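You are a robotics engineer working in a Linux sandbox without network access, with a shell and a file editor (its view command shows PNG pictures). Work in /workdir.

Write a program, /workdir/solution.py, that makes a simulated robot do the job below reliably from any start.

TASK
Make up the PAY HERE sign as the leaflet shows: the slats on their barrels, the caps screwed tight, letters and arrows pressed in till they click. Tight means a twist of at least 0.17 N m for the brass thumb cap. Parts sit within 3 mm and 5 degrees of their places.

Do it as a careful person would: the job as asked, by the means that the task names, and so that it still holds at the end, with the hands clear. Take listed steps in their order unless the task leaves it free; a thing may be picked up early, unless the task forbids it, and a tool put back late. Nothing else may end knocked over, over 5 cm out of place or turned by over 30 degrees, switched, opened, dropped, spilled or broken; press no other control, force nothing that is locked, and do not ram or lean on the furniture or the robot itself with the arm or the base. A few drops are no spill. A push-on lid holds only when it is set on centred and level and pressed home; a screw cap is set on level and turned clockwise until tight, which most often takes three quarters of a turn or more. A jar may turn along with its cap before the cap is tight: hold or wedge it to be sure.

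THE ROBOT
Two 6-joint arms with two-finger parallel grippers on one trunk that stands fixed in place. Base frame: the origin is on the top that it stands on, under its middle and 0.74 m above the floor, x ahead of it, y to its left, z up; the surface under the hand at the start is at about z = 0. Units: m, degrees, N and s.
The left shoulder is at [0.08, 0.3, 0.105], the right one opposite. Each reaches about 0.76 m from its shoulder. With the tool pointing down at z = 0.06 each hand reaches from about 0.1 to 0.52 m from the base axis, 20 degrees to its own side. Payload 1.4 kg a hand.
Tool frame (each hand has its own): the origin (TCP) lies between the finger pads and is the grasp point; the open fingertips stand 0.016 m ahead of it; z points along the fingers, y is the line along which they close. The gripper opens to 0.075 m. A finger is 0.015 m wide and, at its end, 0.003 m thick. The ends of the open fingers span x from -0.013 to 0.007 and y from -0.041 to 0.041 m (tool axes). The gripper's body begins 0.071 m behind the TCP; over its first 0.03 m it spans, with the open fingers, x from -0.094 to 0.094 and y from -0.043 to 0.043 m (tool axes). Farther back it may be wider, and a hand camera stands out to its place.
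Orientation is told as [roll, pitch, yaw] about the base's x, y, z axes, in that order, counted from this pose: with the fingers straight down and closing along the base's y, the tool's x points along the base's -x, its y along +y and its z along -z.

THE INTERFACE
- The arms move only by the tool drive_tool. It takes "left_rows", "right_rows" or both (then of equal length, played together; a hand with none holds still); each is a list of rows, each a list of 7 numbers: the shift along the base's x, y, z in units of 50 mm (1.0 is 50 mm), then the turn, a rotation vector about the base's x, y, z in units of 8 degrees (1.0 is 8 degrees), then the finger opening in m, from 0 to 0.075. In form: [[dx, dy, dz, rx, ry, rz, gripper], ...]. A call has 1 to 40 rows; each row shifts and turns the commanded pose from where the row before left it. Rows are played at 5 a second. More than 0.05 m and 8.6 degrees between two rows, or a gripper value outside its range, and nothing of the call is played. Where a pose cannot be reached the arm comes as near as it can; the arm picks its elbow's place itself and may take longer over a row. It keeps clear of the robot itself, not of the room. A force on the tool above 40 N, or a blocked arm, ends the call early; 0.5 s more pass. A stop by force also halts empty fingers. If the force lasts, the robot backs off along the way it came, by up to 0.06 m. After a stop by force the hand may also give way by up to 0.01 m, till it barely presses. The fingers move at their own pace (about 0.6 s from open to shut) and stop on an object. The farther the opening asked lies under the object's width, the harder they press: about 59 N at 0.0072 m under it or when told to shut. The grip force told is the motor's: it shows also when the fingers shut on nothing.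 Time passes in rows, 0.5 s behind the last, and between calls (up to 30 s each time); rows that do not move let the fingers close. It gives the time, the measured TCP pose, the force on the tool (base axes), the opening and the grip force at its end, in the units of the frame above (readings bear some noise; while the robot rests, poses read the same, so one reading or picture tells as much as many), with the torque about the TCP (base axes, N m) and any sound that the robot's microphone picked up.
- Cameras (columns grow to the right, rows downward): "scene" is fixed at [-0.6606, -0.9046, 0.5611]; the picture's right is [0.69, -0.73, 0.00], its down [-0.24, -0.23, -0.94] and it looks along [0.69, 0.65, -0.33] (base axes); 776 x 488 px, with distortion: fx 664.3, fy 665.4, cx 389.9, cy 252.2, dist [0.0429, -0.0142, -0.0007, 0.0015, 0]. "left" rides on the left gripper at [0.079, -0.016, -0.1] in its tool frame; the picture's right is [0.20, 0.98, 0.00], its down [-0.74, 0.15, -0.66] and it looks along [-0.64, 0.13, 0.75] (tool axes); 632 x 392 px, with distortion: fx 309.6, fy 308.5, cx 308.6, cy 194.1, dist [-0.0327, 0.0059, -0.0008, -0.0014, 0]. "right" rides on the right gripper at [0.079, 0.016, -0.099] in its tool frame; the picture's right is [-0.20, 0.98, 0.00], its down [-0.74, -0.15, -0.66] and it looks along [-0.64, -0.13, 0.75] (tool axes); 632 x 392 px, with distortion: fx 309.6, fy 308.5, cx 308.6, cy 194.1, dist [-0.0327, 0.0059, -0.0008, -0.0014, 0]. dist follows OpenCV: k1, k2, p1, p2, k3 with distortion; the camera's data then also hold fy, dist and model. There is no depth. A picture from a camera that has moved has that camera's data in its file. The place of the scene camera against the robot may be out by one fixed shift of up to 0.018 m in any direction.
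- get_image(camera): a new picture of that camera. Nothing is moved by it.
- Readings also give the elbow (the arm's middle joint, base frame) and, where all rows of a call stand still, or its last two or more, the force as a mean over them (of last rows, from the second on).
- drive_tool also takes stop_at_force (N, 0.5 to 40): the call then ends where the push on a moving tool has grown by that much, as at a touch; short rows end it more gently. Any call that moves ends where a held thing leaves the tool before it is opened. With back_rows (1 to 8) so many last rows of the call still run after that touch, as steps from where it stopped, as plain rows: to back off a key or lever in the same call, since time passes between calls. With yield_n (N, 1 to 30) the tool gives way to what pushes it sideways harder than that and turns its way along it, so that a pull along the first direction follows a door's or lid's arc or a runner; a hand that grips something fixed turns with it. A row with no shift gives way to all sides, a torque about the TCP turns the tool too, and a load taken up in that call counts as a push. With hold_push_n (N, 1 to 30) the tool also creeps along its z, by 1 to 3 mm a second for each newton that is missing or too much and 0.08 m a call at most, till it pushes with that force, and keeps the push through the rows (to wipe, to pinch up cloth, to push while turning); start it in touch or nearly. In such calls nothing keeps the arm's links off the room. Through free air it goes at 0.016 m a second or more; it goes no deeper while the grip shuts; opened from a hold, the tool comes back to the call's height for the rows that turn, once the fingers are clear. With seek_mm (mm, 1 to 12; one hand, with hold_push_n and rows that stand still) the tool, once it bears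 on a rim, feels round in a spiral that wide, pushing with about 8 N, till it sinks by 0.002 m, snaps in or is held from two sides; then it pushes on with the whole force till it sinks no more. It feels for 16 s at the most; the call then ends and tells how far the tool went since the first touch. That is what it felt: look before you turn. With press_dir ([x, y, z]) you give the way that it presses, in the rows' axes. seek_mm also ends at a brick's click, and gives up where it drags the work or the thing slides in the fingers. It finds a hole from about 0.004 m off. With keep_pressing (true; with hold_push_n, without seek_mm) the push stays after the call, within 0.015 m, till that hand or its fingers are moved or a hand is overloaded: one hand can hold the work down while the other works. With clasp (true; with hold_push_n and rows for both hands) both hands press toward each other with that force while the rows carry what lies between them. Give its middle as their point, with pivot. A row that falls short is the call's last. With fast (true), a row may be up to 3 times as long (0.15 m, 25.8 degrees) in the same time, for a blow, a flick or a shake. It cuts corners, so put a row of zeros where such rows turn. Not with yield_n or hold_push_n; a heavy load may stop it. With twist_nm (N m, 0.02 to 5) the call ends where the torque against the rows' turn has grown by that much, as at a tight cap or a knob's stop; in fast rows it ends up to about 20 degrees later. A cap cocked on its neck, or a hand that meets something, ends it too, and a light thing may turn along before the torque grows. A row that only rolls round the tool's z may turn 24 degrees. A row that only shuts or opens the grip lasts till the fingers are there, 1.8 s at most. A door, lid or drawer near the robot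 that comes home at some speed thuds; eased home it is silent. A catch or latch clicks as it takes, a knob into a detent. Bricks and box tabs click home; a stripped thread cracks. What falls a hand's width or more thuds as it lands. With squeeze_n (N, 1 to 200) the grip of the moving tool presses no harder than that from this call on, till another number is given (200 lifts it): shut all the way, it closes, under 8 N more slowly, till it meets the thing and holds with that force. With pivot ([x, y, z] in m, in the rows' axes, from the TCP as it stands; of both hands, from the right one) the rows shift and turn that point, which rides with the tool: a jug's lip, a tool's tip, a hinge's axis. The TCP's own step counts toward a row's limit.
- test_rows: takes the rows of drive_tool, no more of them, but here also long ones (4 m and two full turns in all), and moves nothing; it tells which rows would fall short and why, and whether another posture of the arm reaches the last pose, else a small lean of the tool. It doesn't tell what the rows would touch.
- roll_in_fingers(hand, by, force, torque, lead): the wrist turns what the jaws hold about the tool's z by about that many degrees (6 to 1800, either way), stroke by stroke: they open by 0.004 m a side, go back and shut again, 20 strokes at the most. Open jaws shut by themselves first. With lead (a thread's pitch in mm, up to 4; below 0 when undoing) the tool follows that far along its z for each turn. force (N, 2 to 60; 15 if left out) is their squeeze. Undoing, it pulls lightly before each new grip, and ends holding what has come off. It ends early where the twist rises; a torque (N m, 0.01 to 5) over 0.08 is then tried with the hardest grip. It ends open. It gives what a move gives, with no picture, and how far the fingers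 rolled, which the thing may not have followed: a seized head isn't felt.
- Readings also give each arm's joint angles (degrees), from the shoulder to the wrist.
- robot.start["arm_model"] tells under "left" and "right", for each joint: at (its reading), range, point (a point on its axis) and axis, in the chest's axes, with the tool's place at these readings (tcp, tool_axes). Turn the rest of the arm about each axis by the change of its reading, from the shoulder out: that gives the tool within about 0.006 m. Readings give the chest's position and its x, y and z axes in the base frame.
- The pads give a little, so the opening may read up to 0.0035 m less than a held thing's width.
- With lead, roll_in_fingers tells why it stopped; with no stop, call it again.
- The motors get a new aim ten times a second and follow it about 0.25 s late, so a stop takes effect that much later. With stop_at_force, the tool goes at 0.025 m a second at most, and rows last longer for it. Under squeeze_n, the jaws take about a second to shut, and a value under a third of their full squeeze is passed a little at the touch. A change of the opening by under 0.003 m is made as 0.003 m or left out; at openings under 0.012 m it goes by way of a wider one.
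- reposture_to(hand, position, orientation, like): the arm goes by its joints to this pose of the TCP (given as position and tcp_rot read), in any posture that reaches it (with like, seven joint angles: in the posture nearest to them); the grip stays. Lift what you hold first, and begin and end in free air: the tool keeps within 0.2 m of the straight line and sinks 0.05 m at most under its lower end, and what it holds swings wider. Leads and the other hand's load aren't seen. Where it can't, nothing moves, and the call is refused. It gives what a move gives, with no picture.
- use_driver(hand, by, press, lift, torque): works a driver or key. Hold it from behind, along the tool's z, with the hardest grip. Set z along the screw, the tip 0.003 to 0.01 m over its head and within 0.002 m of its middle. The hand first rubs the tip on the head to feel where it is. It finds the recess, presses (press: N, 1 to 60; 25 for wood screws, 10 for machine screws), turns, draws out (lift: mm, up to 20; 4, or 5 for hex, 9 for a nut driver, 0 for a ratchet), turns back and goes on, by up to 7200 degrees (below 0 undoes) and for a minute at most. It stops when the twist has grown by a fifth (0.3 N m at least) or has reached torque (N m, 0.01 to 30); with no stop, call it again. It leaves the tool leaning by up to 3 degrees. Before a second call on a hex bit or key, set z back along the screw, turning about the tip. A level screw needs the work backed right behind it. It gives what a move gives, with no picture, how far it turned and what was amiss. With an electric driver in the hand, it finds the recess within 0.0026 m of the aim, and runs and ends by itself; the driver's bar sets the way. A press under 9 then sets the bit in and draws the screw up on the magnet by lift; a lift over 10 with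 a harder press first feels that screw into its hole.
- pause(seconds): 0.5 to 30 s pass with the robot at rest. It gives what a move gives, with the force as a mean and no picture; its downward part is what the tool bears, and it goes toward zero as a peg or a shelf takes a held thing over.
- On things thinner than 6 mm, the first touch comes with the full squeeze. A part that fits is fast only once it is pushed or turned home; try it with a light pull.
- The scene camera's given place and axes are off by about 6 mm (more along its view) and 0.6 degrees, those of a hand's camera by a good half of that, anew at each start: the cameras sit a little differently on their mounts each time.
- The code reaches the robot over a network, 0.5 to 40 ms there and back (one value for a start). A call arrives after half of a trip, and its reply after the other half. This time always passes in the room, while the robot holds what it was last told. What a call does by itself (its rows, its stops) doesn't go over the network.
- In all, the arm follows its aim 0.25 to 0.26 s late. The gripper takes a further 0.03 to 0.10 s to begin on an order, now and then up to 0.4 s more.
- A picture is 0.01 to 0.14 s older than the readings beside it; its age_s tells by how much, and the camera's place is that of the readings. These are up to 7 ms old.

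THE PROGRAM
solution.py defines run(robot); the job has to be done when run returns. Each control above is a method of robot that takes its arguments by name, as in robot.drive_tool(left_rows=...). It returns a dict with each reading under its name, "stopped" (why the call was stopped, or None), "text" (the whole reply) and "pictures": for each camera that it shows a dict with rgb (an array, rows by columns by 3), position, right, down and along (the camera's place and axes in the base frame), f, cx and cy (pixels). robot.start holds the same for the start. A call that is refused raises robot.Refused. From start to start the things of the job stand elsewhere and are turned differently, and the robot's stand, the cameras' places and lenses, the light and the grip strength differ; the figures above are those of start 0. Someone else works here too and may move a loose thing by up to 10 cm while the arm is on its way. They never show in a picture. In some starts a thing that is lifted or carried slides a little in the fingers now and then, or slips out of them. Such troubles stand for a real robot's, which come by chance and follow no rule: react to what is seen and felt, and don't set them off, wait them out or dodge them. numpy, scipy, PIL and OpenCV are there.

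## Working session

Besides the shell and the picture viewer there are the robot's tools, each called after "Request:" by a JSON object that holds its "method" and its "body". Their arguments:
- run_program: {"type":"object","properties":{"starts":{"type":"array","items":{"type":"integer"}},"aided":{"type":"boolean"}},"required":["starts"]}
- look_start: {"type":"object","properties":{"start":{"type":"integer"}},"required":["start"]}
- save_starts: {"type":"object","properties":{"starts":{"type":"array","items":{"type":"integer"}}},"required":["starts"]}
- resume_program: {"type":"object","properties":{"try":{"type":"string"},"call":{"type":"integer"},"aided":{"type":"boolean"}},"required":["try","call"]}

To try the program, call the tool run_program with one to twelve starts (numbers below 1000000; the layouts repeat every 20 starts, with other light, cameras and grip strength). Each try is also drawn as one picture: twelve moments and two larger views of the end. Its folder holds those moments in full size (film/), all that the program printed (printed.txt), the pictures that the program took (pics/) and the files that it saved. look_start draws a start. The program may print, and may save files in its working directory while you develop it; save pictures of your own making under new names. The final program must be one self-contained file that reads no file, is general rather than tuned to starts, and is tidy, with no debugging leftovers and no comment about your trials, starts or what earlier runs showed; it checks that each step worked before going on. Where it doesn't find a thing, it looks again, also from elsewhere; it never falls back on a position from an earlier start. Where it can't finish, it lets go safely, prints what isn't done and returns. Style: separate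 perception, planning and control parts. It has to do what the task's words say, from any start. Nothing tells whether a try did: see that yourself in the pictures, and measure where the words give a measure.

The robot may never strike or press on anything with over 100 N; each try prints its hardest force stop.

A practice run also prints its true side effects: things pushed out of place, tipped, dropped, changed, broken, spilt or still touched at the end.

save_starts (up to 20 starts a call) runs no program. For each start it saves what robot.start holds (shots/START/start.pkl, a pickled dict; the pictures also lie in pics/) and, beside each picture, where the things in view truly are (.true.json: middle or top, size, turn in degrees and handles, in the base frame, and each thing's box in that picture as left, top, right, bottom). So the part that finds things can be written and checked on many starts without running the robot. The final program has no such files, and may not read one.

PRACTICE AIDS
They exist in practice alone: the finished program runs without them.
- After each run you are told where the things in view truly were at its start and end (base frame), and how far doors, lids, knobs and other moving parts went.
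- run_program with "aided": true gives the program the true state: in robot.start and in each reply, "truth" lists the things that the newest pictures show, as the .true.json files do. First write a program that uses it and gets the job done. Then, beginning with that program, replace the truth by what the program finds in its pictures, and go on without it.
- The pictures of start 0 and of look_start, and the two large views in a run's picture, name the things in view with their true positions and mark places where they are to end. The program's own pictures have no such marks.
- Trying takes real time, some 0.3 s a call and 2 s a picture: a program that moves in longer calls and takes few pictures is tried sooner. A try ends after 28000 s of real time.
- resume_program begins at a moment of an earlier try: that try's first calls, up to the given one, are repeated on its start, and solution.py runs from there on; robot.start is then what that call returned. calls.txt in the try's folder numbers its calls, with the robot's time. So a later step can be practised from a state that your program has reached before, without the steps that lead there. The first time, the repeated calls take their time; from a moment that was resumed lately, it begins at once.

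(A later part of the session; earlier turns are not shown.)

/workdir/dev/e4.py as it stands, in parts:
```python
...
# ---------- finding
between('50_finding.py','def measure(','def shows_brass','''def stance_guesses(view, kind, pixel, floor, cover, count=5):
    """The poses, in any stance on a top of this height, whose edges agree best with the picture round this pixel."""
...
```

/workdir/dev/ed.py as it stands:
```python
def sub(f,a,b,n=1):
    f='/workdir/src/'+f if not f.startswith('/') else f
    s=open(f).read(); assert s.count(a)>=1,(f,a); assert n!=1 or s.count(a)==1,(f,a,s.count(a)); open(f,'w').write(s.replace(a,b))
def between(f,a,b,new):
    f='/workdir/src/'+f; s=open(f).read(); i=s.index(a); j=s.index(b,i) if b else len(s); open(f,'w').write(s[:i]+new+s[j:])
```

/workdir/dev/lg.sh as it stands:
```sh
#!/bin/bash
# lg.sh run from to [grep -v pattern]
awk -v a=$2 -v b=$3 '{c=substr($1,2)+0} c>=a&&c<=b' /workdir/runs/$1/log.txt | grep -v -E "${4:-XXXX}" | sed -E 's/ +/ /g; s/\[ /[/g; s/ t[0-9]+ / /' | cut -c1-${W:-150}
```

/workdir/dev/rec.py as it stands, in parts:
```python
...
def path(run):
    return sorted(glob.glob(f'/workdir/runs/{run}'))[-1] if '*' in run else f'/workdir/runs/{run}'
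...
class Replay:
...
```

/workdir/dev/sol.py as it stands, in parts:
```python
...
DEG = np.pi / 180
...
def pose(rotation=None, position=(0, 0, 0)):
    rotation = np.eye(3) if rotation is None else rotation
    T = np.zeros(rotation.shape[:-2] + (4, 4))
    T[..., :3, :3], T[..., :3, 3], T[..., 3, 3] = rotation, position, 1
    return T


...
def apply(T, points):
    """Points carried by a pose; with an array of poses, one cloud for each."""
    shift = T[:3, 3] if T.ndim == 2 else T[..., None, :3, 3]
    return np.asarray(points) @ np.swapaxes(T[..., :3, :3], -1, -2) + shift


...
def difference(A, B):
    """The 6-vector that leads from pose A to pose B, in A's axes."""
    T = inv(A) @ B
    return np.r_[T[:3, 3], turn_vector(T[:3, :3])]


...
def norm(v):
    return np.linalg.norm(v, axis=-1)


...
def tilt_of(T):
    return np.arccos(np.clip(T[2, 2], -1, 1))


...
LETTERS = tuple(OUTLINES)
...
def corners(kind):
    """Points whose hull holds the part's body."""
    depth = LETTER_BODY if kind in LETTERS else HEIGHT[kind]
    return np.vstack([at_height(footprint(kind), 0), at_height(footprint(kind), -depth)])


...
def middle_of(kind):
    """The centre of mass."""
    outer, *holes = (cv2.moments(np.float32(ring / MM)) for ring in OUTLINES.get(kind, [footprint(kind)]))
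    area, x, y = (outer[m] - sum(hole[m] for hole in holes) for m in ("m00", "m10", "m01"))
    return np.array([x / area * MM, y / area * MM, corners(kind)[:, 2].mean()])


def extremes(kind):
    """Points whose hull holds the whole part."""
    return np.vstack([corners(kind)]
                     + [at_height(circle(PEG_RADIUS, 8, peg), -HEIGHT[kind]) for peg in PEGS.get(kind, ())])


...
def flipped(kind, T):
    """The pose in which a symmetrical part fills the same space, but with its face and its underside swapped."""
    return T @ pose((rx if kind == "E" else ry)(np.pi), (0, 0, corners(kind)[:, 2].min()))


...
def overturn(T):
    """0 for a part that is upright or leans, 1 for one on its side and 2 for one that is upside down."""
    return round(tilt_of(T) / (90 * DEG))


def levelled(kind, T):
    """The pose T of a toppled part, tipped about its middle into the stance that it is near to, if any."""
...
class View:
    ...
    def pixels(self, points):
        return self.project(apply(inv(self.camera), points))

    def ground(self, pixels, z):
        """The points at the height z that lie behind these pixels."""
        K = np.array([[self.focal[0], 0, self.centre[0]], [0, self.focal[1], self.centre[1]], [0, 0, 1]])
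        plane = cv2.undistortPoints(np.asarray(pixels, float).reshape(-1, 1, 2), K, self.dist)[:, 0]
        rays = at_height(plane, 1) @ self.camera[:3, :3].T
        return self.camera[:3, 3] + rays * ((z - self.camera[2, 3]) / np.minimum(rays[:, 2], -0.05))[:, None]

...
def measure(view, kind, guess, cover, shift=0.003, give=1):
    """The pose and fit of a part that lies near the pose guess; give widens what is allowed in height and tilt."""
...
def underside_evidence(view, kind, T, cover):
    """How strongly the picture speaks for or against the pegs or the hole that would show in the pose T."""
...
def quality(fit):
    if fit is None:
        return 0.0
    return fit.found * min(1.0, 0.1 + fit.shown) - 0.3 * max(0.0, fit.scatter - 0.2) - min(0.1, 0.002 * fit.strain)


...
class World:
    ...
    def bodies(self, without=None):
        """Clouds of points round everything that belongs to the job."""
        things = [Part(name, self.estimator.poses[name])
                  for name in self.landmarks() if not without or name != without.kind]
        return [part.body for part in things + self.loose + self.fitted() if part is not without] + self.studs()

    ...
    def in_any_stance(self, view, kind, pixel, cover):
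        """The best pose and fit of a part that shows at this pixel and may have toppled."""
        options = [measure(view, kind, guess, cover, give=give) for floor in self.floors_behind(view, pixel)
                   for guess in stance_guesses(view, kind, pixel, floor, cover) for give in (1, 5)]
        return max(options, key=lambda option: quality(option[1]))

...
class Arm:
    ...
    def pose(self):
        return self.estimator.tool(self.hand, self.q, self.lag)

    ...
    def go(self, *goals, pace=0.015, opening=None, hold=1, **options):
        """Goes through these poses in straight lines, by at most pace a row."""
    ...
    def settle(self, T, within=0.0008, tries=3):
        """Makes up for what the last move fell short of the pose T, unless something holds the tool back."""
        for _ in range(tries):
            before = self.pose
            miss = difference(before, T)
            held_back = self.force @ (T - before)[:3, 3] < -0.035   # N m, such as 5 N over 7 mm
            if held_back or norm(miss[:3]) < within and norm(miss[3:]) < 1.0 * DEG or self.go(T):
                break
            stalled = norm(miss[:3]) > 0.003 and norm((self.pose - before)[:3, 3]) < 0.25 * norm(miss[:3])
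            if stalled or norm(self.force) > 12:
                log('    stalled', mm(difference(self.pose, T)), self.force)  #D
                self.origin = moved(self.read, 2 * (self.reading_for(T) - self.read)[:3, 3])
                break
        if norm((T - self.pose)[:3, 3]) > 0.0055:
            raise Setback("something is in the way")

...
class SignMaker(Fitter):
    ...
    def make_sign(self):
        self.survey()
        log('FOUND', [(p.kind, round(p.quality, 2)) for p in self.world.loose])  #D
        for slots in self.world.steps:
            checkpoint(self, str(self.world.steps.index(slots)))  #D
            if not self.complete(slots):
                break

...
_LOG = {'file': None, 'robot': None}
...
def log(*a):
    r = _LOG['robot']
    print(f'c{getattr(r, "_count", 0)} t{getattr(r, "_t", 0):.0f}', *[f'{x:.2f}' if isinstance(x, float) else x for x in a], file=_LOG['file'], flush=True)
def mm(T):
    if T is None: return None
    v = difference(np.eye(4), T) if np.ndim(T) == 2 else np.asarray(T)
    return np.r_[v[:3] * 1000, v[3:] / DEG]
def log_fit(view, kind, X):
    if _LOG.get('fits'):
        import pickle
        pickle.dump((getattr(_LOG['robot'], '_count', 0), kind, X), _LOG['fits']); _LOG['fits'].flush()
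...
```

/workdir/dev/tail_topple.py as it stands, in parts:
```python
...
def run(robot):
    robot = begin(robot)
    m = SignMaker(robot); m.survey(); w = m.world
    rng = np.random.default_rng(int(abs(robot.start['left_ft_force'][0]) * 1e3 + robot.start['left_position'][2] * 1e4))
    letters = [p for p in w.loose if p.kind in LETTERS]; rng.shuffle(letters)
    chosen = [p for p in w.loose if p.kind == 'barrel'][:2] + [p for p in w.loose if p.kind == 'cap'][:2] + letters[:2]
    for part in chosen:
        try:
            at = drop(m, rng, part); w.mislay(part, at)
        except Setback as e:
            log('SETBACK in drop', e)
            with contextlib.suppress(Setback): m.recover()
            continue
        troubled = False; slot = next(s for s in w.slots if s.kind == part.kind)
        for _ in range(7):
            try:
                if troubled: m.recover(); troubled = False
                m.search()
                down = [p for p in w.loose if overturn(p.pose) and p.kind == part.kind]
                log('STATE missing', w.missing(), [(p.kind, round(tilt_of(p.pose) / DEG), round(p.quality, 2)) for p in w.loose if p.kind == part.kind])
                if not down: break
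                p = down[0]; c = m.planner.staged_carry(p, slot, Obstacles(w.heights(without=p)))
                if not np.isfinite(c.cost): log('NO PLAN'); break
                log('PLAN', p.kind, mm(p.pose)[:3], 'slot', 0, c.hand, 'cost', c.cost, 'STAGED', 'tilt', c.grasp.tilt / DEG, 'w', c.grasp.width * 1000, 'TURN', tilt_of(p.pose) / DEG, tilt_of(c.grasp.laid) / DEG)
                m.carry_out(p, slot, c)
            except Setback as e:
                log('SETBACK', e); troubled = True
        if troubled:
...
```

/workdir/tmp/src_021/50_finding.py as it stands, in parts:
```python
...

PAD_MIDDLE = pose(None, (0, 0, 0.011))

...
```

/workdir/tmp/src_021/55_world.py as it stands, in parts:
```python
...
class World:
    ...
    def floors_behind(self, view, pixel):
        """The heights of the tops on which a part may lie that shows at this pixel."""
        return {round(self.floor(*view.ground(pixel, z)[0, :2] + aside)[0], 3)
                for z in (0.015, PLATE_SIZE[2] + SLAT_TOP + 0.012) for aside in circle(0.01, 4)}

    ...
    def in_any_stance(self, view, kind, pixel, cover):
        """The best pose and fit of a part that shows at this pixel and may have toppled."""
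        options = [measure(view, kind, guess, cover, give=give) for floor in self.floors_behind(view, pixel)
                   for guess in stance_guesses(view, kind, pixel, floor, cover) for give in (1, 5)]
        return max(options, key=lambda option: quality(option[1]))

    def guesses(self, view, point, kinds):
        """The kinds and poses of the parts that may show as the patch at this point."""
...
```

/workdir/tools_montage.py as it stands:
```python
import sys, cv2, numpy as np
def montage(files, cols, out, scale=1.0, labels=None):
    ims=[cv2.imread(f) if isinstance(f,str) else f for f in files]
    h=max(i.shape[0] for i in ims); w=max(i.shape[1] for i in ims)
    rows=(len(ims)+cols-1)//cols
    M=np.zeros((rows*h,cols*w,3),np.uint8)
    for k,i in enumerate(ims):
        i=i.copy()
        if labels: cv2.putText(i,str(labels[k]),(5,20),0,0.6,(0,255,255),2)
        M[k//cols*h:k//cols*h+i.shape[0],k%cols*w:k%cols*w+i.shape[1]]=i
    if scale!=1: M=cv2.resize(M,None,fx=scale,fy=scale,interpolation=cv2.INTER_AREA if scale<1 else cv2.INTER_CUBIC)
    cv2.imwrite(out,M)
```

```bash
cd /workdir/dev; cat util.py ed.py rec.py; ./lg.sh 023_start75 872 960 | cut -c1-170 | head -90
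```

```text
import sys,json; sys.path.insert(0,'/workdir')
from sol import *
from rec import *
from tools_montage import montage
np.set_printoptions(precision=2,suppress=True,linewidth=220)
def load_views(run):
    est=Estimator(); out=[]; R=None
    class Rb: pass
    for i,(n,k,r) in enumerate(records(run)):
        if n=='start':
            rb=Rb(); rb.start=r; arms={h:Arm(rb,h,est) for h in HANDS}
        elif 'left_position' in r:
            for h in HANDS:
                if h+'_rows' in k or k.get('hand')==h: arms[h].note(r)
        if n=='get_image' and k['camera'] in HANDS:
            a=arms[k['camera']]; v=View(a.hand,r['pictures'][a.hand],a.opening,a.lag); a.q=v.q; v.call=i; out.append(v)
    return out
def overlay(view,items,scale=2,mask=None):
    im=cv2.resize(view.rgb[...,::-1].copy(),None,fx=scale,fy=scale,interpolation=cv2.INTER_CUBIC)
    for kind,X,*c in items:
        e=model_edges(kind,inv(X)[:3,3]) if kind else finger_edges(inv(X)[:3,3],view.opening)
        for p in view.project(apply(X,e.points)):
            if abs(p).max()<2000: cv2.circle(im,tuple(np.round(((p+0.5)*scale-0.5)*16).astype(int)),12,c[0] if c else (255,0,255),-1,cv2.LINE_AA,4)
    return im[::-1,::-1].copy()
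def truth(start):
    out=[]
    for f in glob.glob(f'/workdir/shots/{start%20}/pics/*.true.json'):
        for t in json.load(open(f))['things']:
            if not any(np.allclose(t['centre'],o['centre'],atol=0.002) for o in out): out.append(t)
    return out
def cal_views(s):
    import pickle
    V=load_views(f'007_start{s}')
    for v,(c,m,w) in zip(V,pickle.load(open(f'/workdir/tmp/cams{s}.pkl','rb'))): v.camera,v.mount,v.white=c,m,w
    return V,pickle.load(open(f'/workdir/tmp/obs{s}.pkl','rb'))[2]
NAMES={'brass barrel':'barrel','brass thumb cap':'cap','red arrow':'arrow','oak slat':'oak','walnut slat':'walnut'}
def kind_of(n): return NAMES.get(n,n[0].upper() if 'shaped' in n else n)
def gauge(w,s):
    T={kind_of(t['name']):t for t in truth(s)}; a=np.array([complex(*w.estimator.poses[k][:2,3]) for k in SLATS]); b=np.array([complex(*T[k]['centre'][:2]) for k in SLATS])
    f=(b[1]-b[0])/(a[1]-a[0]); f/=abs(f); o=b.mean()-f*a.mean(); return flat(o.real,o.imag,0,np.angle(f))
NEEDED=Counter(s.kind for s in World().slots)
def sub(f,a,b,n=1):
    f='/workdir/src/'+f if not f.startswith('/') else f
    s=open(f).read(); assert s.count(a)>=1,(f,a); assert n!=1 or s.count(a)==1,(f,a,s.count(a)); open(f,'w').write(s.replace(a,b))
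def between(f,a,b,new):
    f='/workdir/src/'+f; s=open(f).read(); i=s.index(a); j=s.index(b,i) if b else len(s); open(f,'w').write(s[:i]+new+s[j:])
import pickle,cv2,glob,numpy as np
def path(run):
    return sorted(glob.glob(f'/workdir/runs/{run}'))[-1] if '*' in run else f'/workdir/runs/{run}'
def records(run,pictures=True):
    f=open(path(run)+'/rec.pkl','rb')
    while True:
        try: name,kw,reply=pickle.load(f)
        except Exception: return
        if pictures:
            for p in reply['pictures'].values(): p['rgb']=cv2.imdecode(p['png'],1)
        yield name,kw,reply
class Done(BaseException): pass
class Replay:
    class Refused(Exception): pass
    def __init__(s,run):
        s.it=records(run); s.start=next(s.it)[2]; s._count=0; s._t=0
    def __getattr__(s,name):
        def call(**k):
            try: n,kw,r=next(s.it)
            except StopIteration: raise Done('end of record')
            s._count+=1
            if n!=name or k.get('camera')!=kw.get('camera'): raise Done(f'call {s._count}: {name} but recorded {n}')
            return r
        return call
c874 track oak 0.99 90 x 53 53 sur 5
c874 track walnut 0.93 29 x 10 11 sur 35
c879 touch [1.7 -0.6 0.9] F [0.5 -0.9 3. ]
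c880 SAID heard: snap
c880 pressed left 20 tilt 8.98 [1.3 -0.8 -1.9] F [-1.5 1.1 20.9] True
c882 PLAN A [590.8 481.3 18.6] slot 12 left cost 19.36 STAGED tilt 20.00 w 10.30 ROUGH
c884 near A (0.97, 0.92, 0)
c884 measured A (0.97, 0.92, 0) [1.9 1.9 -0.6 0.5 -0.4 -0.5]
c886 near A (0.7, 0.85, 28)
c886 wider (0.62, 13) (0.63, 165)
c886 measured A (0.72, 0.86, 15) [-2.2 0. -12.5 0.7 -179.1 -0.7]
c886 flipped A 14.93 0.03 -0.43
c893 at grasp [-1.6 -0.6 -1.7 -0. -0. 0.1] F [-2.3 -1. -0.6]
c894 gripped 0.00 of 10.30 [-2.5 -1.2 -4.1 0.1 0.1 -0. ] F [-0.6 -1.3 1.1]
c894 SETBACK the A is not in the fingers
c897 PLAN A [585. 479.7 22.9] slot 12 left cost 23.85 STAGED tilt 20.00 w 10.30 ROUGH
c899 near A (1.0, 0.91, 13)
c899 measured A (1.0, 0.91, 13) [-1.7 2.9 -1.3 -0. -2.9 -4.1]
c901 near A (0.84, 0.71, 5)
c901 measured A (0.84, 0.71, 5) [0.7 -1.9 1. -0.7 2.5 2.6]
c908 at grasp [-0.8 -0.7 -1.4 -0.2 -0.2 -0.2] F [-0.6 -0.3 -0.8]
c909 gripped 0.00 of 10.30 [-2.8 -0.8 -3.8 -0.1 -0.3 0.2] F [7.3 4.3 1.7]
c909 SETBACK the A is not in the fingers
c912 PLAN A [586.2 480.5 22.5] slot 12 left cost 29.16 STAGED tilt 38.00 w 10.30 ROUGH
c914 near A (0.82, 1.0, 4)
c914 measured A (0.82, 1.0, 4) [0.6 -1.4 0.9 0.1 0.4 2. ]
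c916 near A (0.81, 0.89, 0)
c916 measured A (0.81, 0.89, 0) [-0.2 -3.2 -0.1 0. -0.8 0.6]
c921 at grasp [-0.4 -0.4 -0. -0. -0. -0.1] F [-1. -0.3 -0.6]
c922 gripped 0.00 of 10.30 [-1. -0.4 0.1 0. -0.2 0.1] F [-0.1 0. -0.5]
c922 SETBACK the A is not in the fingers
c925 PLAN A [581.6 481.5 23.2] slot 12 left cost 29.05 STAGED tilt 20.00 w 10.30 ROUGH
c927 near A (1.0, 0.92, 13)
c927 measured A (1.0, 0.92, 13) [-1.7 6.3 -1.3 0.6 -2.3 -3.9]
c929 near A (0.85, 0.78, 14)
c929 measured A (0.85, 0.78, 14) [-1.8 1.5 -1.5 0.4 0.6 0.2]
c936 at grasp [-1. -0.3 -1. 0.1 -0.2 0.3] F [-1.1 -1.2 -1.5]
c937 gripped 8.70 of 10.30 [-1.1 -0.3 -1. -0.1 -0.2 -0.2] F [0.5 0.2 1.2]
c939 in_fingers A (0.94, 3) None None
c939 feel A [-2.5 1. 2.2 3.5 -0.5 0.5] w 8.70
c939 set down at [432.2 280. 20. 0. 0. -90. ]
c941 track oak 1.00 20 x 4 4 sur 7
c941 track plate 1.00 18 x 1 1 sur 2
c941 in_fingers A (0.95, 0) None None
c941 feel A [1.1 -0.8 -1.6 -1.1 0.4 -0.2] w 8.70
c943 down [-0.6 0.1 0.4 -0.2 -0. -0. ] F [0.8 -0.2 3.4]
c947 track oak 1.00 18 x 6 6 sur 3
c947 track plate 0.94 17 x 1 2 sur 2
c947 near A (1.0, 0.91, 0)
c947 measured A (1.0, 0.91, 0) [-3.2 -1.1 0.8 0.8 0.1 1.1]
c947 PLAN A [430.4 285.4 18.2] slot 12 left cost 0.11 final tilt 0.00 w 44.00 
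c947 route left spare -0.11
c949 track oak 1.00 54 x 26 26 sur 0
c949 track plate 0.85 34 x 5 10 sur 16
c949 near A (1.0, 1.0, 0)
c949 measured A (1.0, 1.0, 0) [-0.1 0.5 -0.1 -1.1 -0.5 0.7]
c951 track oak 1.00 26 x 10 10 sur 5
c951 track plate 0.90 52 x 5 10 sur 9
c951 near A (1.0, 1.0, 1)
c951 measured A (1.0, 1.0, 1) [-0.1 -0.2 -0.3 0.5 0.6 -0.2]
c958 at grasp [-0.1 -1. 0.3 -0.1 -0.1 0.1] F [-1.3 -0.7 -0.8]
c959 gripped 42.90 of 44.00 [0.1 -1.3 0.8 -0.1 -0. 0.1] F [0.8 0.6 0.7]
```

```bash
cd /workdir/dev; cat > e5.py <<'EOF'
from ed import *
between('55_world.py','    def measured(self, view, part):','    def in_any_stance(','''    def over_top(self, kind, T):
        """How far the pose T has a part over the top that it should be lying on; below zero if sunk into it."""
        floor, holed = self.floor(*T[:2, 3])
        return min((apply(T, points)[:, 2].min() - floor for points in [extremes(kind), corners(kind)][:1 + holed]),
                   key=abs)

    def measured(self, view, part):
        """The pose of a small part near where it was, and whether the picture bears it out."""
        cover, guess = view.cover(self.bodies(without=part)), part.pose
        if 0.0015 < abs(off := self.over_top(part.kind, guess)) < 0.008:
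            guess = pose(guess[:3, :3], view.ground(view.pixels(guess[:3, 3]), guess[2, 3] - off)[0])
        T, fit = measure(view, part.kind, guess, cover, 0.005)
        log('    near', part.kind, fit and (round(fit.found, 2), round(fit.shown, 2), round(fit.strain)), 'off', off * 1000)  #D
        if not fit or fit.found < 0.8:
            pixel = view.pixels(apply(part.pose, middle_of(part.kind)))
            others = [measure(view, part.kind, part.pose, cover, 0.018, give=5),
                      self.in_any_stance(view, part.kind, pixel, cover)]
            log('    wider', *[(round(quality(f), 2), round(tilt_of(S) / DEG)) for S, f in others])  #D
            wanted = max(0.6, quality(fit) + (0.15 if fit and fit.found > 0.6 else 0.06))
            T, fit = max([(T, fit)] + [other for other in others if quality(other[1]) > wanted],
                         key=lambda option: quality(option[1]))
        log('    measured', part.kind, fit and (round(fit.found, 2), round(fit.shown, 2), round(fit.strain)), mm(difference(part.pose, T)))  #D
        fit and log_fit(view, part.kind, fit.X)  #D
        found = fit is not None and fit.found > 0.6
        return self.right_way_round(view, part.kind, T, cover) if found else T, found

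    def right_way_round(self, view, kind, T, cover):
        """The pose T, or the one with face and underside swapped if the picture and the height speak for that."""
        def evidence(S):
            off = abs(self.over_top(kind, S))
            return underside_evidence(view, kind, S, cover) - 150 * np.clip(off - 0.003, 0, 0.003)

        if kind not in ("P", "R", "barrel") and evidence(flipped(kind, T)) > evidence(T) + 0.15:
            log('    flipped', kind, 180 - tilt_of(T) / DEG, evidence(flipped(kind, T)), evidence(T))  #D
            T = measure(view, kind, flipped(kind, T), cover, give=5)[0]
        return levelled(kind, T)

''')
EOF
python3 e5.py; cd ..; python3 build.py; cd dev
cat > t34.py <<'EOF'
"""replay a run with its own program; at each measured() also try the guess as is and re-seated"""
import sys,importlib.util,os,io,contextlib
from rec import *
import sol as new
run=sys.argv[1]
spec=importlib.util.spec_from_file_location('old',path(run)+'/solution.py'); old=importlib.util.module_from_spec(spec); sys.modules['old']=old; spec.loader.exec_module(old)
cv2.setNumThreads(1)
rb=Replay(run); old._LOG.update(file=open('/dev/null','w'),robot=rb)
orig=old.World.measured
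def measured(self,view,part):
    off=new.World.over_top(self,part.kind,part.pose)
    res=orig(self,view,part)
    if abs(off)>0.0015:
        cover=view.cover(self.bodies(without=part)); g=part.pose
        g2=old.pose(g[:3,:3],view.ground(view.pixels(g[:3,3]),g[2,3]-off)[0])
        out=[]
        for G in (g,g2):
            T,f=old.measure(view,part.kind,G,cover,0.005)
            out.append(f and '%.2f/%.2f sc %.2f st %2.0f off %5.1f'%(f.found,old.quality(f),f.scatter,f.strain,new.World.over_top(self,part.kind,T)*1000))
        print(run[-2:],rb._count,part.kind,'tilt %.0f'%(old.tilt_of(g)/old.DEG),'off %.1f'%(off*1000),'| as is',out[0],'| seated',out[1],'dist %.0f'%(old.norm((g-view.camera)[:3,3])*1000),flush=True,file=sys.stderr)
    return res
old.World.measured=measured
try:
    with contextlib.redirect_stdout(io.StringIO()): m=old.SignMaker(rb); m.make_sign()
except Done as e: print(run,e)
print(run,'end',rb._count)
EOF
(time (for r in 75 64 77; do python3 t34.py 023_start$r; done > ../tmp/t34a.txt 2>&1 & for r in 68 74; do python3 t34.py 023_start$r; done > ../tmp/t34b.txt 2>&1; wait)); cat ../tmp/t34a.txt ../tmp/t34b.txt
```

```text
75 851 arrow tilt 1 off -2.2 | as is 1.00/0.99 sc 0.12 st  6 off  -2.4 | seated 1.00/0.98 sc 0.13 st 11 off  -1.0 dist 172
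75 853 arrow tilt 1 off -2.4 | as is 0.95/0.91 sc 0.27 st  9 off  -2.7 | seated 0.95/0.87 sc 0.32 st 22 off  -1.6 dist 144
75 899 A tilt 13 off 4.1 | as is 1.00/0.97 sc 0.21 st 13 off   3.1 | seated 1.00/1.00 sc 0.17 st  1 off   0.5 dist 197
75 901 A tilt 16 off 3.1 | as is 0.84/0.63 sc 0.33 st  5 off   3.6 | seated 0.97/0.88 sc 0.21 st  0 off   0.2 dist 168
75 914 A tilt 13 off 3.6 | as is 0.82/0.77 sc 0.33 st  4 off   4.5 | seated 0.99/0.98 sc 0.21 st  1 off   0.2 dist 178
75 916 A tilt 13 off 4.5 | as is 0.81/0.76 sc 0.33 st  0 off   4.2 | seated 0.99/0.93 sc 0.25 st  2 off   0.3 dist 167
75 927 A tilt 14 off 4.2 | as is 1.00/0.97 sc 0.20 st 13 off   3.4 | seated 1.00/1.00 sc 0.16 st  1 off   0.6 dist 200
75 929 A tilt 16 off 3.4 | as is 0.85/0.72 sc 0.22 st 14 off   1.7 | seated 0.83/0.76 sc 0.21 st  1 off   0.2 dist 166
75 1023 E tilt 2 off -2.4 | as is 1.00/0.99 sc 0.20 st  3 off  -3.1 | seated 1.00/0.95 sc 0.23 st 20 off  -2.4 dist 146
023_start75 end 1170
64 682 arrow tilt 3 off 14.0 | as is 0.28/0.24 sc 0.27 st 12 off  13.9 | seated 0.29/0.26 sc 0.27 st  8 off   0.1 dist 179
64 746 arrow tilt 2 off -1.5 | as is 0.81/0.81 sc 0.14 st  0 off  -1.4 | seated 0.73/0.72 sc 0.21 st  2 off  -0.7 dist 150
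64 874 E tilt 2 off -2.4 | as is 1.00/1.00 sc 0.17 st  2 off  -2.9 | seated 1.00/0.97 sc 0.20 st 17 off  -2.1 dist 151
023_start64 end 935
77 889 E tilt 2 off -2.8 | as is 1.00/0.99 sc 0.15 st  3 off  -3.7 | seated 1.00/0.94 sc 0.19 st 29 off  -2.7 dist 152
023_start77 end 953
68 915 arrow tilt 1 off -1.6 | as is 1.00/0.99 sc 0.13 st  4 off  -1.8 | seated 1.00/0.99 sc 0.13 st  6 off  -0.8 dist 179
68 917 arrow tilt 1 off -1.8 | as is 0.97/0.96 sc 0.18 st  2 off  -1.5 | seated 0.92/0.92 sc 0.18 st  2 off  -0.6 dist 148
68 1170 E tilt 2 off -2.7 | as is 0.99/0.98 sc 0.22 st  1 off  -2.2 | seated 0.99/0.96 sc 0.23 st 11 off  -1.7 dist 148
68 1180 E tilt 2 off -2.2 | as is 1.00/1.00 sc 0.11 st  1 off  -2.6 | seated 1.00/0.97 sc 0.14 st 15 off  -2.0 dist 171
68 1182 E tilt 2 off -2.6 | as is 1.00/0.99 sc 0.21 st  4 off  -1.4 | seated 1.00/0.99 sc 0.19 st  4 off  -0.9 dist 148
68 1204 E tilt 22 off -3.8 | as is 1.00/0.92 sc 0.26 st 32 off  -1.9 | seated 1.00/0.98 sc 0.23 st  6 off  -1.1 dist 174
68 1206 E tilt 19 off -1.9 | as is 1.00/0.98 sc 0.25 st  1 off  -1.4 | seated 0.99/0.97 sc 0.24 st  4 off  -0.9 dist 152
023_start68 end 1236
74 797 arrow tilt 1 off -1.6 | as is 0.97/0.94 sc 0.25 st  5 off  -2.1 | seated 0.93/0.90 sc 0.26 st  7 off  -1.1 dist 150
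74 854 P tilt 1 off -1.5 | as is 1.00/0.97 sc 0.24 st  7 off  -1.7 | seated 1.00/0.96 sc 0.25 st 12 off  -1.0 dist 176
74 856 P tilt 2 off -1.7 | as is 0.99/0.99 sc 0.20 st  0 off  -1.9 | seated 0.99/0.97 sc 0.21 st  8 off  -1.4 dist 151
74 889 R tilt 1 off 2.1 | as is 1.00/0.99 sc 0.17 st  3 off   2.8 | seated 1.00/0.96 sc 0.19 st 21 off   2.3 dist 161
74 975 E tilt 2 off 1.6 | as is 1.00/0.97 sc 0.23 st 13 off   2.9 | seated 0.99/0.92 sc 0.23 st 31 off   2.7 dist 152
74 1063 E tilt 26 off -4.2 | as is 0.99/0.93 sc 0.22 st 24 off  -1.4 | seated 1.00/0.96 sc 0.23 st 18 off  -0.8 dist 174
023_start74 end 1095
real	6m47.775s
user	10m41.626s
sys	0m40.832s
```

```bash
cd /workdir/dev; cat > e6.py <<'EOF'
from ed import *
between('55_world.py','        cover, guess = view.cover(self.bodies(without=part)), part.pose','        if not fit or fit.found < 0.8:','''        cover, guesses = view.cover(self.bodies(without=part)), [part.pose]
        if 0.0015 < abs(off := self.over_top(part.kind, part.pose)) < 0.008:
            guesses.append(pose(part.pose[:3, :3], view.ground(view.pixels(part.pose[:3, 3]), part.pose[2, 3] - off)[0]))
        T, fit = soundest(measure(view, part.kind, guess, cover, 0.005) for guess in guesses)
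        log('    near', part.kind, fit and (round(fit.found, 2), round(fit.shown, 2), round(fit.strain)), 'off', off * 1000)  #D
''')
sub('55_world.py','''            T, fit = max([(T, fit)] + [other for other in others if quality(other[1]) > wanted],
                         key=lambda option: quality(option[1]))
''','''            T, fit = soundest([(T, fit)] + [other for other in others if quality(other[1]) > wanted])
''')
sub('55_world.py','''        options = [measure(view, kind, guess, cover, give=give) for floor in self.floors_behind(view, pixel)
                   for guess in stance_guesses(view, kind, pixel, floor, cover) for give in (1, 5)]
        return max(options, key=lambda option: quality(option[1]))
''','''        return soundest(measure(view, kind, guess, cover, give=give) for floor in self.floors_behind(view, pixel)
                        for guess in stance_guesses(view, kind, pixel, floor, cover) for give in (1, 5))
''')
sub('55_world.py','''            guesses.append(pose(part.pose[:3, :3], view.ground(view.pixels(part.pose[:3, 3]), part.pose[2, 3] - off)[0]))
''','''            R, point = part.pose[:3, :3], part.pose[:3, 3]
            guesses.append(pose(R, view.ground(view.pixels(point), point[2] - off)[0]))
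''')
sub('50_finding.py','''PAD_MIDDLE = pose(''','''def soundest(options):
    """The best of some poses, each with its fit."""
    return max(options, key=lambda option: quality(option[1]))


PAD_MIDDLE = pose(''')
EOF
python3 e6.py; cd ..; python3 build.py; cd dev; ./lg.sh 023_start75 255 275 'track' | cut -c1-160;  ./lg.sh 023_start64 76 90 'track' | cut -c1-160; ./lg.sh 023_start68 1166 1180 'track' | cut -c1-160; python3 t27.py 023_start75:262,263,264 023_start64:80,81,82,83 023_start68:1171,1172,1173,1174
```

```text
c257 PLAN walnut [316.4 -54.8 11.9] slot 5 left cost 0.99 final tilt 0.00 w 56.00 
c264 SETBACK something is in the way
c266 PLAN walnut [316.3 -55. 12. ] slot 5 left cost 5.98 final tilt 0.00 w 56.00 
c76 near barrel (0.94, 0.59, 8)
c76 measured barrel (0.94, 0.59, 8) [-0.5 -0.7 0.1 -0.5 0.2 -5.8]
c76 PLAN barrel [440.9 -10.4 20. ] slot 1 left cost 1.05 final tilt 0.00 w 20.00 
c79 near barrel (0.95, 1.0, 13)
c79 measured barrel (0.95, 1.0, 13) [2.2 -1.1 0.3 0.3 0.8 -9.6]
c81 near barrel (0.84, 0.89, 10)
c81 measured barrel (0.84, 0.89, 10) [-0.2 -2. -0.2 0.8 -0.1 -18.7]
c83 SETBACK something is in the way
c84 SAID left hand out of reach, approached as far as the arm can: row 1 (row 1: joint 4 at its end (1 is at the shoulder); short by 0.005 m and 0.0 d
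c84 EASE [-45.4 60.8 31.5 78.9 0. 74.5]
c86 PLAN barrel [380.7 -207.3 19.9] slot 1 right cost 1.06 final tilt 0.00 w 20.00 
c89 near barrel (0.88, 1.0, 9)
c89 measured barrel (0.88, 1.0, 9) [1.1 -2.2 0.2 1.1 1.4 5.2]
c1166 PLAN E [629.7 239.7 19.5] slot 18 left cost 19.79 STAGED tilt 30.00 w 25.80 
c1168 near E (1.0, 1.0, 16)
c1168 measured E (1.0, 1.0, 16) [-1.6 2.9 -1.6 1.4 -0.1 -0.1]
c1170 near E (0.99, 1.0, 1)
c1170 measured E (0.99, 1.0, 1) [-0.3 0.9 0.5 -0.1 0.1 -0.1]
c1174 SETBACK something is in the way
c1178 PLAN E [633.6 241.1 18.4] slot 18 left cost 26.50 STAGED tilt 30.00 w 25.80 ROUGH
c1180 near E (1.0, 1.0, 1)
c1180 measured E (1.0, 1.0, 1) [-0.4 -1.1 -0.3 0.2 -0.4 -0.2]
75 262 l q [-50.  46.  61.  73.   1. -54.] F [-0.1, -0.4, 0.3] M [0.02, 0.0, 0.0] tcp [314. -53.  31.] z [ 0.    0.02 -1.  ] x [-1.   -0.07 -0.01] d [ 1.  3. -5.]
75 263 l q [-50.  45.  62.  73.   1. -54.] F [-0.4, 0.3, -0.3] M [0.06, 0.0, 0.01] tcp [315. -52.  35.] z [ 0.01  0.01 -1.  ] x [-1.   -0.07 -0.01] d [1. 0. 4.]
75 264 l q [-50.  46.  59.  75.   1. -54.] F [-1.4, -0.1, -0.3] M [0.01, 0.0, 0.0] tcp [317. -54.  42.] z [ 0.02  0.01 -1.  ] x [-1.   -0.07 -0.02] d [ 0. -1.  1.]
64 80 l q [-45.  59.  34.  79.  -0.  75.] F [-6.0, 5.1, -3.1] M [-0.17, -0.19, -0.03] tcp [455. -35.  50.] z [ 0.1  -0.11 -0.99] x [ 0.5   0.87 -0.05] d [ 13. -11. -29.]
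64 82 l q [-45.  62.  28.  76.  -0.  75.] F [-0.3, 0.7, -2.7] M [-0.45, -0.43, 0.0] tcp [474. -55.  50.] z [ 0.16 -0.17 -0.97] x [ 0.5   0.86 -0.07] d [ 1. -4. -2.]
64 83 l q [-45.  61.  31.  79.   0.  75.] F [2.5, -1.0, -1.0] M [-0.44, -0.45, -0.03] tcp [458. -42.  45.] z [ 0.11 -0.11 -0.99] x [ 0.5   0.86 -0.04] d [-18.  15.  -2.]
68 1171 l q [-6. 52. 53. 46. -2. -1.] F [1.3, -1.7, 1.6] M [0.11, 0.13, 0.04] tcp [615. 239.  34.] z [ 0.48 -0.08 -0.87] x [-0.87  0.07 -0.49] d [-0.  2.  0.]
68 1172 l q [-6. 51. 54. 46. -2. -1.] F [1.4, 0.0, 0.7] M [0.0, -0.02, 0.05] tcp [614. 239.  34.] z [ 0.48 -0.08 -0.87] x [-0.87  0.08 -0.49] d [-1.  1.  0.]
68 1173 l q [-6. 52. 53. 47. -2. -1.] F [-0.1, -0.6, -0.2] M [0.0, 0.02, 0.06] tcp [614. 239.  34.] z [ 0.48 -0.08 -0.88] x [-0.87  0.08 -0.48] d [-0.  1.  1.]
68 1174 l q [-6. 51. 55. 43. -2. -1.] F [1.4, -1.3, 3.5] M [0.18, 0.12, 0.03] tcp [618. 237.  30.] z [ 0.5  -0.09 -0.86] x [-0.86  0.08 -0.51] d [  1.   1. -16.]
```

```bash
cd /workdir/dev; cat > e7.py <<'EOF'
from ed import *
sub('70_arms.py','''        for _ in range(tries):
            before = self.pose''','''        for allowed in [within] * tries + [0.004] * 2:   # the joints stick and slip, so a move may also overshoot
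            before = self.pose''')
sub('70_arms.py','norm(miss[:3]) < within and norm(miss[3:]) < 1.0 * DEG or self.go(T):','norm(miss[:3]) < allowed and norm(miss[3:]) < DEG * allowed / within or self.go(T):')
EOF
python3 e7.py; cd ..; python3 build.py; awk 'length>120 && !/#D$/' src/*.py
python3 - <<'EOF'
s=open('/workdir/dev/tail_topple.py').read()
a=s.index("    letters = [p for p in w.loose if p.kind in LETTERS]; rng"); b=s.index("        try:\n            at = drop")
s=s[:a]+'''    for kind in ['Y', 'A', 'Y', 'A', 'Y', rng.choice(['arrow', 'P', 'R', 'E', 'H'])]:
        part = next((p for p in w.loose if p.kind == kind and not overturn(p.pose)), None)
        if part is None: continue
'''+s[b:]
s=s.replace("[(p.kind, round(tilt_of(p.pose) / DEG), round(p.quality, 2))","[(p.kind, round(tilt_of(p.pose) / DEG), round(np.arctan2(-p.pose[2, 1], -p.pose[2, 0]) / DEG), round(p.quality, 2))")
open('/workdir/dev/tail_topple2.py','w').write(s)
EOF
cat dev/sol.py dev/tail_topple2.py > solution.py; python3 -c "import ast;ast.parse(open('solution.py').read())"
```

```text
(no output)
```

Request:
{"method": "run_program", "body": {"starts": [1,2,3,4], "aided": true}}

```text
start 1: the program ran to its end; ended at 580 s after 267 calls; force stops 0; side effects: none; picture: runs/024_start1/film.png
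truly, at the start (base frame, m): brass barrel middle [0.113, -0.059, 0.01], turned 168.0 degrees; brass barrel middle [0.277, -0.19, 0.01], turned -115.0 degrees; brass barrel middle [0.193, -0.24, 0.01], turned 97.0 degrees; brass barrel middle [0.394, -0.251, 0.01], turned -77.0 degrees; oak slat middle [0.366, 0.385, 0.006], turned 2.0 degrees; walnut slat middle [0.362, -0.076, 0.006], turned 1.0 degrees; brass thumb cap middle [0.46, -0.142, 0.007], turned 5.0 degrees; brass thumb cap middle [0.136, -0.119, 0.007], turned -164.0 degrees; brass thumb cap middle [0.444, 0.111, 0.007], turned -130.0 degrees; brass thumb cap middle [0.085, 0.064, 0.007], turned 13.0 degrees; red arrow middle [0.313, 0.678, 0.01], turned -111.0 degrees; p-shaped letter middle [0.534, 0.661, 0.01], turned 67.0 degrees; a-shaped letter middle [0.504, 0.557, 0.009], turned 38.0 degrees; y-shaped letter middle [0.42, 0.466, 0.014], turned -90.0 degrees; red arrow middle [0.167, 0.448, 0.01], turned -124.0 degrees; h-shaped letter middle [0.146, 0.652, 0.01], turned -157.0 degrees
truly, at the end (base frame, m): brass barrel middle [0.113, -0.059, 0.01], turned 168.0 degrees; brass barrel middle [0.277, -0.19, 0.01], turned -115.0 degrees; brass barrel middle [0.193, -0.24, 0.01], turned 97.0 degrees; brass barrel middle [0.394, -0.251, 0.01], turned -77.0 degrees; oak slat middle [0.366, 0.385, 0.006], turned 2.0 degrees; walnut slat middle [0.362, -0.076, 0.006], turned 1.0 degrees; brass thumb cap middle [0.46, -0.142, 0.007], turned 5.0 degrees; brass thumb cap middle [0.136, -0.119, 0.007], turned -164.0 degrees; brass thumb cap middle [0.443, 0.111, 0.007], turned -130.0 degrees; brass thumb cap middle [0.085, 0.064, 0.007], turned 13.0 degrees; red arrow middle [0.313, 0.678, 0.01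], turned -111.0 degrees; p-shaped letter middle [0.534, 0.661, 0.01], turned 67.0 degrees; a-shaped letter middle [0.15, 0.022, 0.01], turned -116.0 degrees; y-shaped letter middle [0.261, 0.191, 0.028], turned 164.0 degrees; red arrow middle [0.167, 0.448, 0.01], turned -124.0 degrees; h-shaped letter middle [0.146, 0.652, 0.01], turned -157.0 degrees

start 2: the program ran to its end; ended at 628 s after 309 calls; force stops 0; side effects: none; picture: runs/024_start2/film.png
truly, at the start (base frame, m): brass barrel middle [0.438, 0.135, 0.01], turned 119.0 degrees; brass barrel middle [0.432, 0.04, 0.01], turned -41.0 degrees; brass barrel middle [0.128, -0.012, 0.01], turned 148.0 degrees; brass barrel middle [0.203, -0.229, 0.01], turned 12.0 degrees; oak slat middle [0.369, 0.386, 0.006], turned 0.0 degrees; walnut slat middle [0.376, -0.108, 0.006], turned -3.0 degrees; brass thumb cap middle [0.463, -0.223, 0.007], turned 18.0 degrees; brass thumb cap middle [0.346, -0.19, 0.007], turned -46.0 degrees; brass thumb cap middle [0.445, -0.31, 0.007], turned 112.0 degrees; brass thumb cap middle [0.195, -0.038, 0.007], turned -26.0 degrees; p-shaped letter middle [0.507, 0.623, 0.01], turned -63.0 degrees; a-shaped letter middle [0.145, 0.641, 0.009], turned -175.0 degrees; red arrow middle [0.44, 0.697, 0.01], turned 170.0 degrees; h-shaped letter middle [0.175, 0.093, 0.01], turned 148.0 degrees; e-shaped letter middle [0.42, 0.526, 0.014], turned -90.0 degrees; r-shaped letter middle [0.076, 0.501, 0.01], turned -62.0 degrees
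truly, at the end (base frame, m): brass barrel middle [0.438, 0.135, 0.01], turned 119.0 degrees; brass barrel middle [0.432, 0.04, 0.01], turned -41.0 degrees; brass barrel middle [0.128, -0.012, 0.01], turned 148.0 degrees; brass barrel middle [0.203, -0.229, 0.01], turned 12.0 degrees; oak slat middle [0.369, 0.386, 0.006], turned 0.0 degrees; walnut slat middle [0.376, -0.108, 0.006], turned -3.0 degrees; brass thumb cap middle [0.463, -0.223, 0.007], turned 18.0 degrees; brass thumb cap middle [0.346, -0.19, 0.007], turned -46.0 degrees; brass thumb cap middle [0.445, -0.31, 0.007], turned 112.0 degrees; brass thumb cap middle [0.195, -0.038, 0.007], turned -26.0 degrees; p-shaped letter middle [0.507, 0.623, 0.01], turned -63.0 degrees; a-shaped letter middle [0.156, 0.24, 0.01], turned -130.0 degrees; y-shaped letter middle [0.323, -0.357, 0.009], turned -45.0 degrees; red arrow middle [0.44, 0.697, 0.01], turned 170.0 degrees; h-shaped letter middle [0.19, -0.108, 0.01], turned 117.0 degrees; e-shaped letter middle [0.42, 0.526, 0.014], turned -90.0 degrees

start 3: the program ran to its end; ended at 865 s after 442 calls; force stops 0; side effects: none; picture: runs/024_start3/film.png
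truly, at the start (base frame, m): brass barrel middle [0.424, -0.597, 0.01], turned -21.0 degrees; brass barrel middle [0.436, -0.215, 0.01], turned 102.0 degrees; brass barrel middle [0.454, -0.27, 0.01], turned 92.0 degrees; oak slat middle [0.323, 0.115, 0.006], turned 0.0 degrees; walnut slat middle [0.33, -0.326, 0.006], turned 0.0 degrees; brass thumb cap middle [0.181, -0.411, 0.007], turned -40.0 degrees; brass thumb cap middle [0.428, -0.427, 0.007], turned 112.0 degrees; brass thumb cap middle [0.032, -0.464, 0.007], turned -164.0 degrees; brass thumb cap middle [0.141, -0.273, 0.007], turned 173.0 degrees; red arrow middle [0.127, 0.066, 0.01], turned -5.0 degrees; p-shaped letter middle [0.363, 0.346, 0.014], turned -88.0 degrees; a-shaped letter middle [0.46, 0.234, 0.009], turned -160.0 degrees; y-shaped letter middle [0.334, 0.418, 0.009], turned -160.0 degrees; red arrow middle [0.464, 0.32, 0.01], turned -140.0 degrees; h-shaped letter middle [0.131, 0.215, 0.01], turned 58.0 degrees; e-shaped letter middle [0.475, 0.404, 0.01], turned 139.0 degrees
truly, at the end (base frame, m): brass barrel middle [0.424, -0.597, 0.01], turned -21.0 degrees; brass barrel middle [0.307, -0.386, 0.01], turned 33.0 degrees; brass barrel middle [0.436, -0.215, 0.01], turned 102.0 degrees; brass barrel middle [0.454, -0.27, 0.01], turned 92.0 degrees; oak slat middle [0.323, 0.115, 0.006], turned 0.0 degrees; walnut slat middle [0.33, -0.326, 0.006], turned 0.0 degrees; brass thumb cap middle [0.181, -0.411, 0.007], turned -40.0 degrees; brass thumb cap middle [0.428, -0.427, 0.007], turned 112.0 degrees; brass thumb cap middle [0.032, -0.464, 0.007], turned -164.0 degrees; brass thumb cap middle [0.141, -0.273, 0.007], turned 173.0 degrees; red arrow middle [0.127,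 0.066, 0.01], turned -5.0 degrees; p-shaped letter middle [0.135, 0.134, 0.012], turned -28.0 degrees; a-shaped letter middle [0.212, -0.161, 0.028], turned -5.0 degrees; y-shaped letter middle [0.226, -0.041, 0.027], turned -3.0 degrees; red arrow middle [0.464, 0.32, 0.01], turned -140.0 degrees; h-shaped letter middle [0.131, 0.215, 0.01], turned 58.0 degrees

start 4: the program ran to its end; ended at 795 s after 389 calls; force stops 0; side effects: none; picture: runs/024_start4/film.png
truly, at the start (base frame, m): brass barrel middle [0.44, -0.314, 0.01], turned -87.0 degrees; brass barrel middle [0.452, -0.012, 0.01], turned -14.0 degrees; brass barrel middle [0.39, -0.209, 0.01], turned 1.0 degrees; brass barrel middle [0.302, -0.142, 0.01], turned 109.0 degrees; oak slat middle [0.328, 0.423, 0.006], turned 0.0 degrees; walnut slat middle [0.241, -0.049, 0.006], turned 174.0 degrees; brass thumb cap middle [0.047, -0.117, 0.007], turned -124.0 degrees; brass thumb cap middle [0.317, -0.301, 0.007], turned -65.0 degrees; brass thumb cap middle [0.424, 0.107, 0.007], turned 80.0 degrees; brass thumb cap middle [0.493, -0.081, 0.007], turned 120.0 degrees; red arrow middle [0.481, 0.615, 0.01], turned -179.0 degrees; p-shaped letter middle [0.392, 0.341, 0.01], turned 15.0 degrees; a-shaped letter middle [0.124, 0.589, 0.009], turned 171.0 degrees; y-shaped letter middle [0.207, 0.72, 0.009], turned -45.0 degrees; red arrow middle [0.554, 0.448, 0.01], turned -172.0 degrees; h-shaped letter middle [0.399, 0.23, 0.01], turned -102.0 degrees
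truly, at the end (base frame, m): brass barrel middle [0.44, -0.314, 0.01], turned -87.0 degrees; brass barrel middle [0.452, -0.012, 0.01], turned -14.0 degrees; brass barrel middle [0.39, -0.209, 0.01], turned 1.0 degrees; brass barrel middle [0.302, -0.142, 0.01], turned 109.0 degrees; oak slat middle [0.328, 0.423, 0.006], turned 0.0 degrees; walnut slat middle [0.241, -0.049, 0.006], turned 174.0 degrees; brass thumb cap middle [0.047, -0.117, 0.007], turned -124.0 degrees; brass thumb cap middle [0.317, -0.301, 0.007], turned -65.0 degrees; brass thumb cap middle [0.424, 0.107, 0.007], turned 80.0 degrees; red arrow middle [0.481, 0.615, 0.01], turned -179.0 degrees; p-shaped letter middle [0.26, 0.253, 0.03], turned 93.0 degrees; a-shaped letter middle [0.222, 0.143, 0.027], turned -127.0 degrees; y-shaped letter middle [0.376, 0.453, 0.018], turned 108.0 degrees; red arrow middle [0.554, 0.448, 0.01], turned -172.0 degrees; h-shaped letter middle [0.399, 0.23, 0.01], turned -102.0 degrees; r-shaped letter middle [0.032, 0.431, 0.01], turned -15.0 degrees
```

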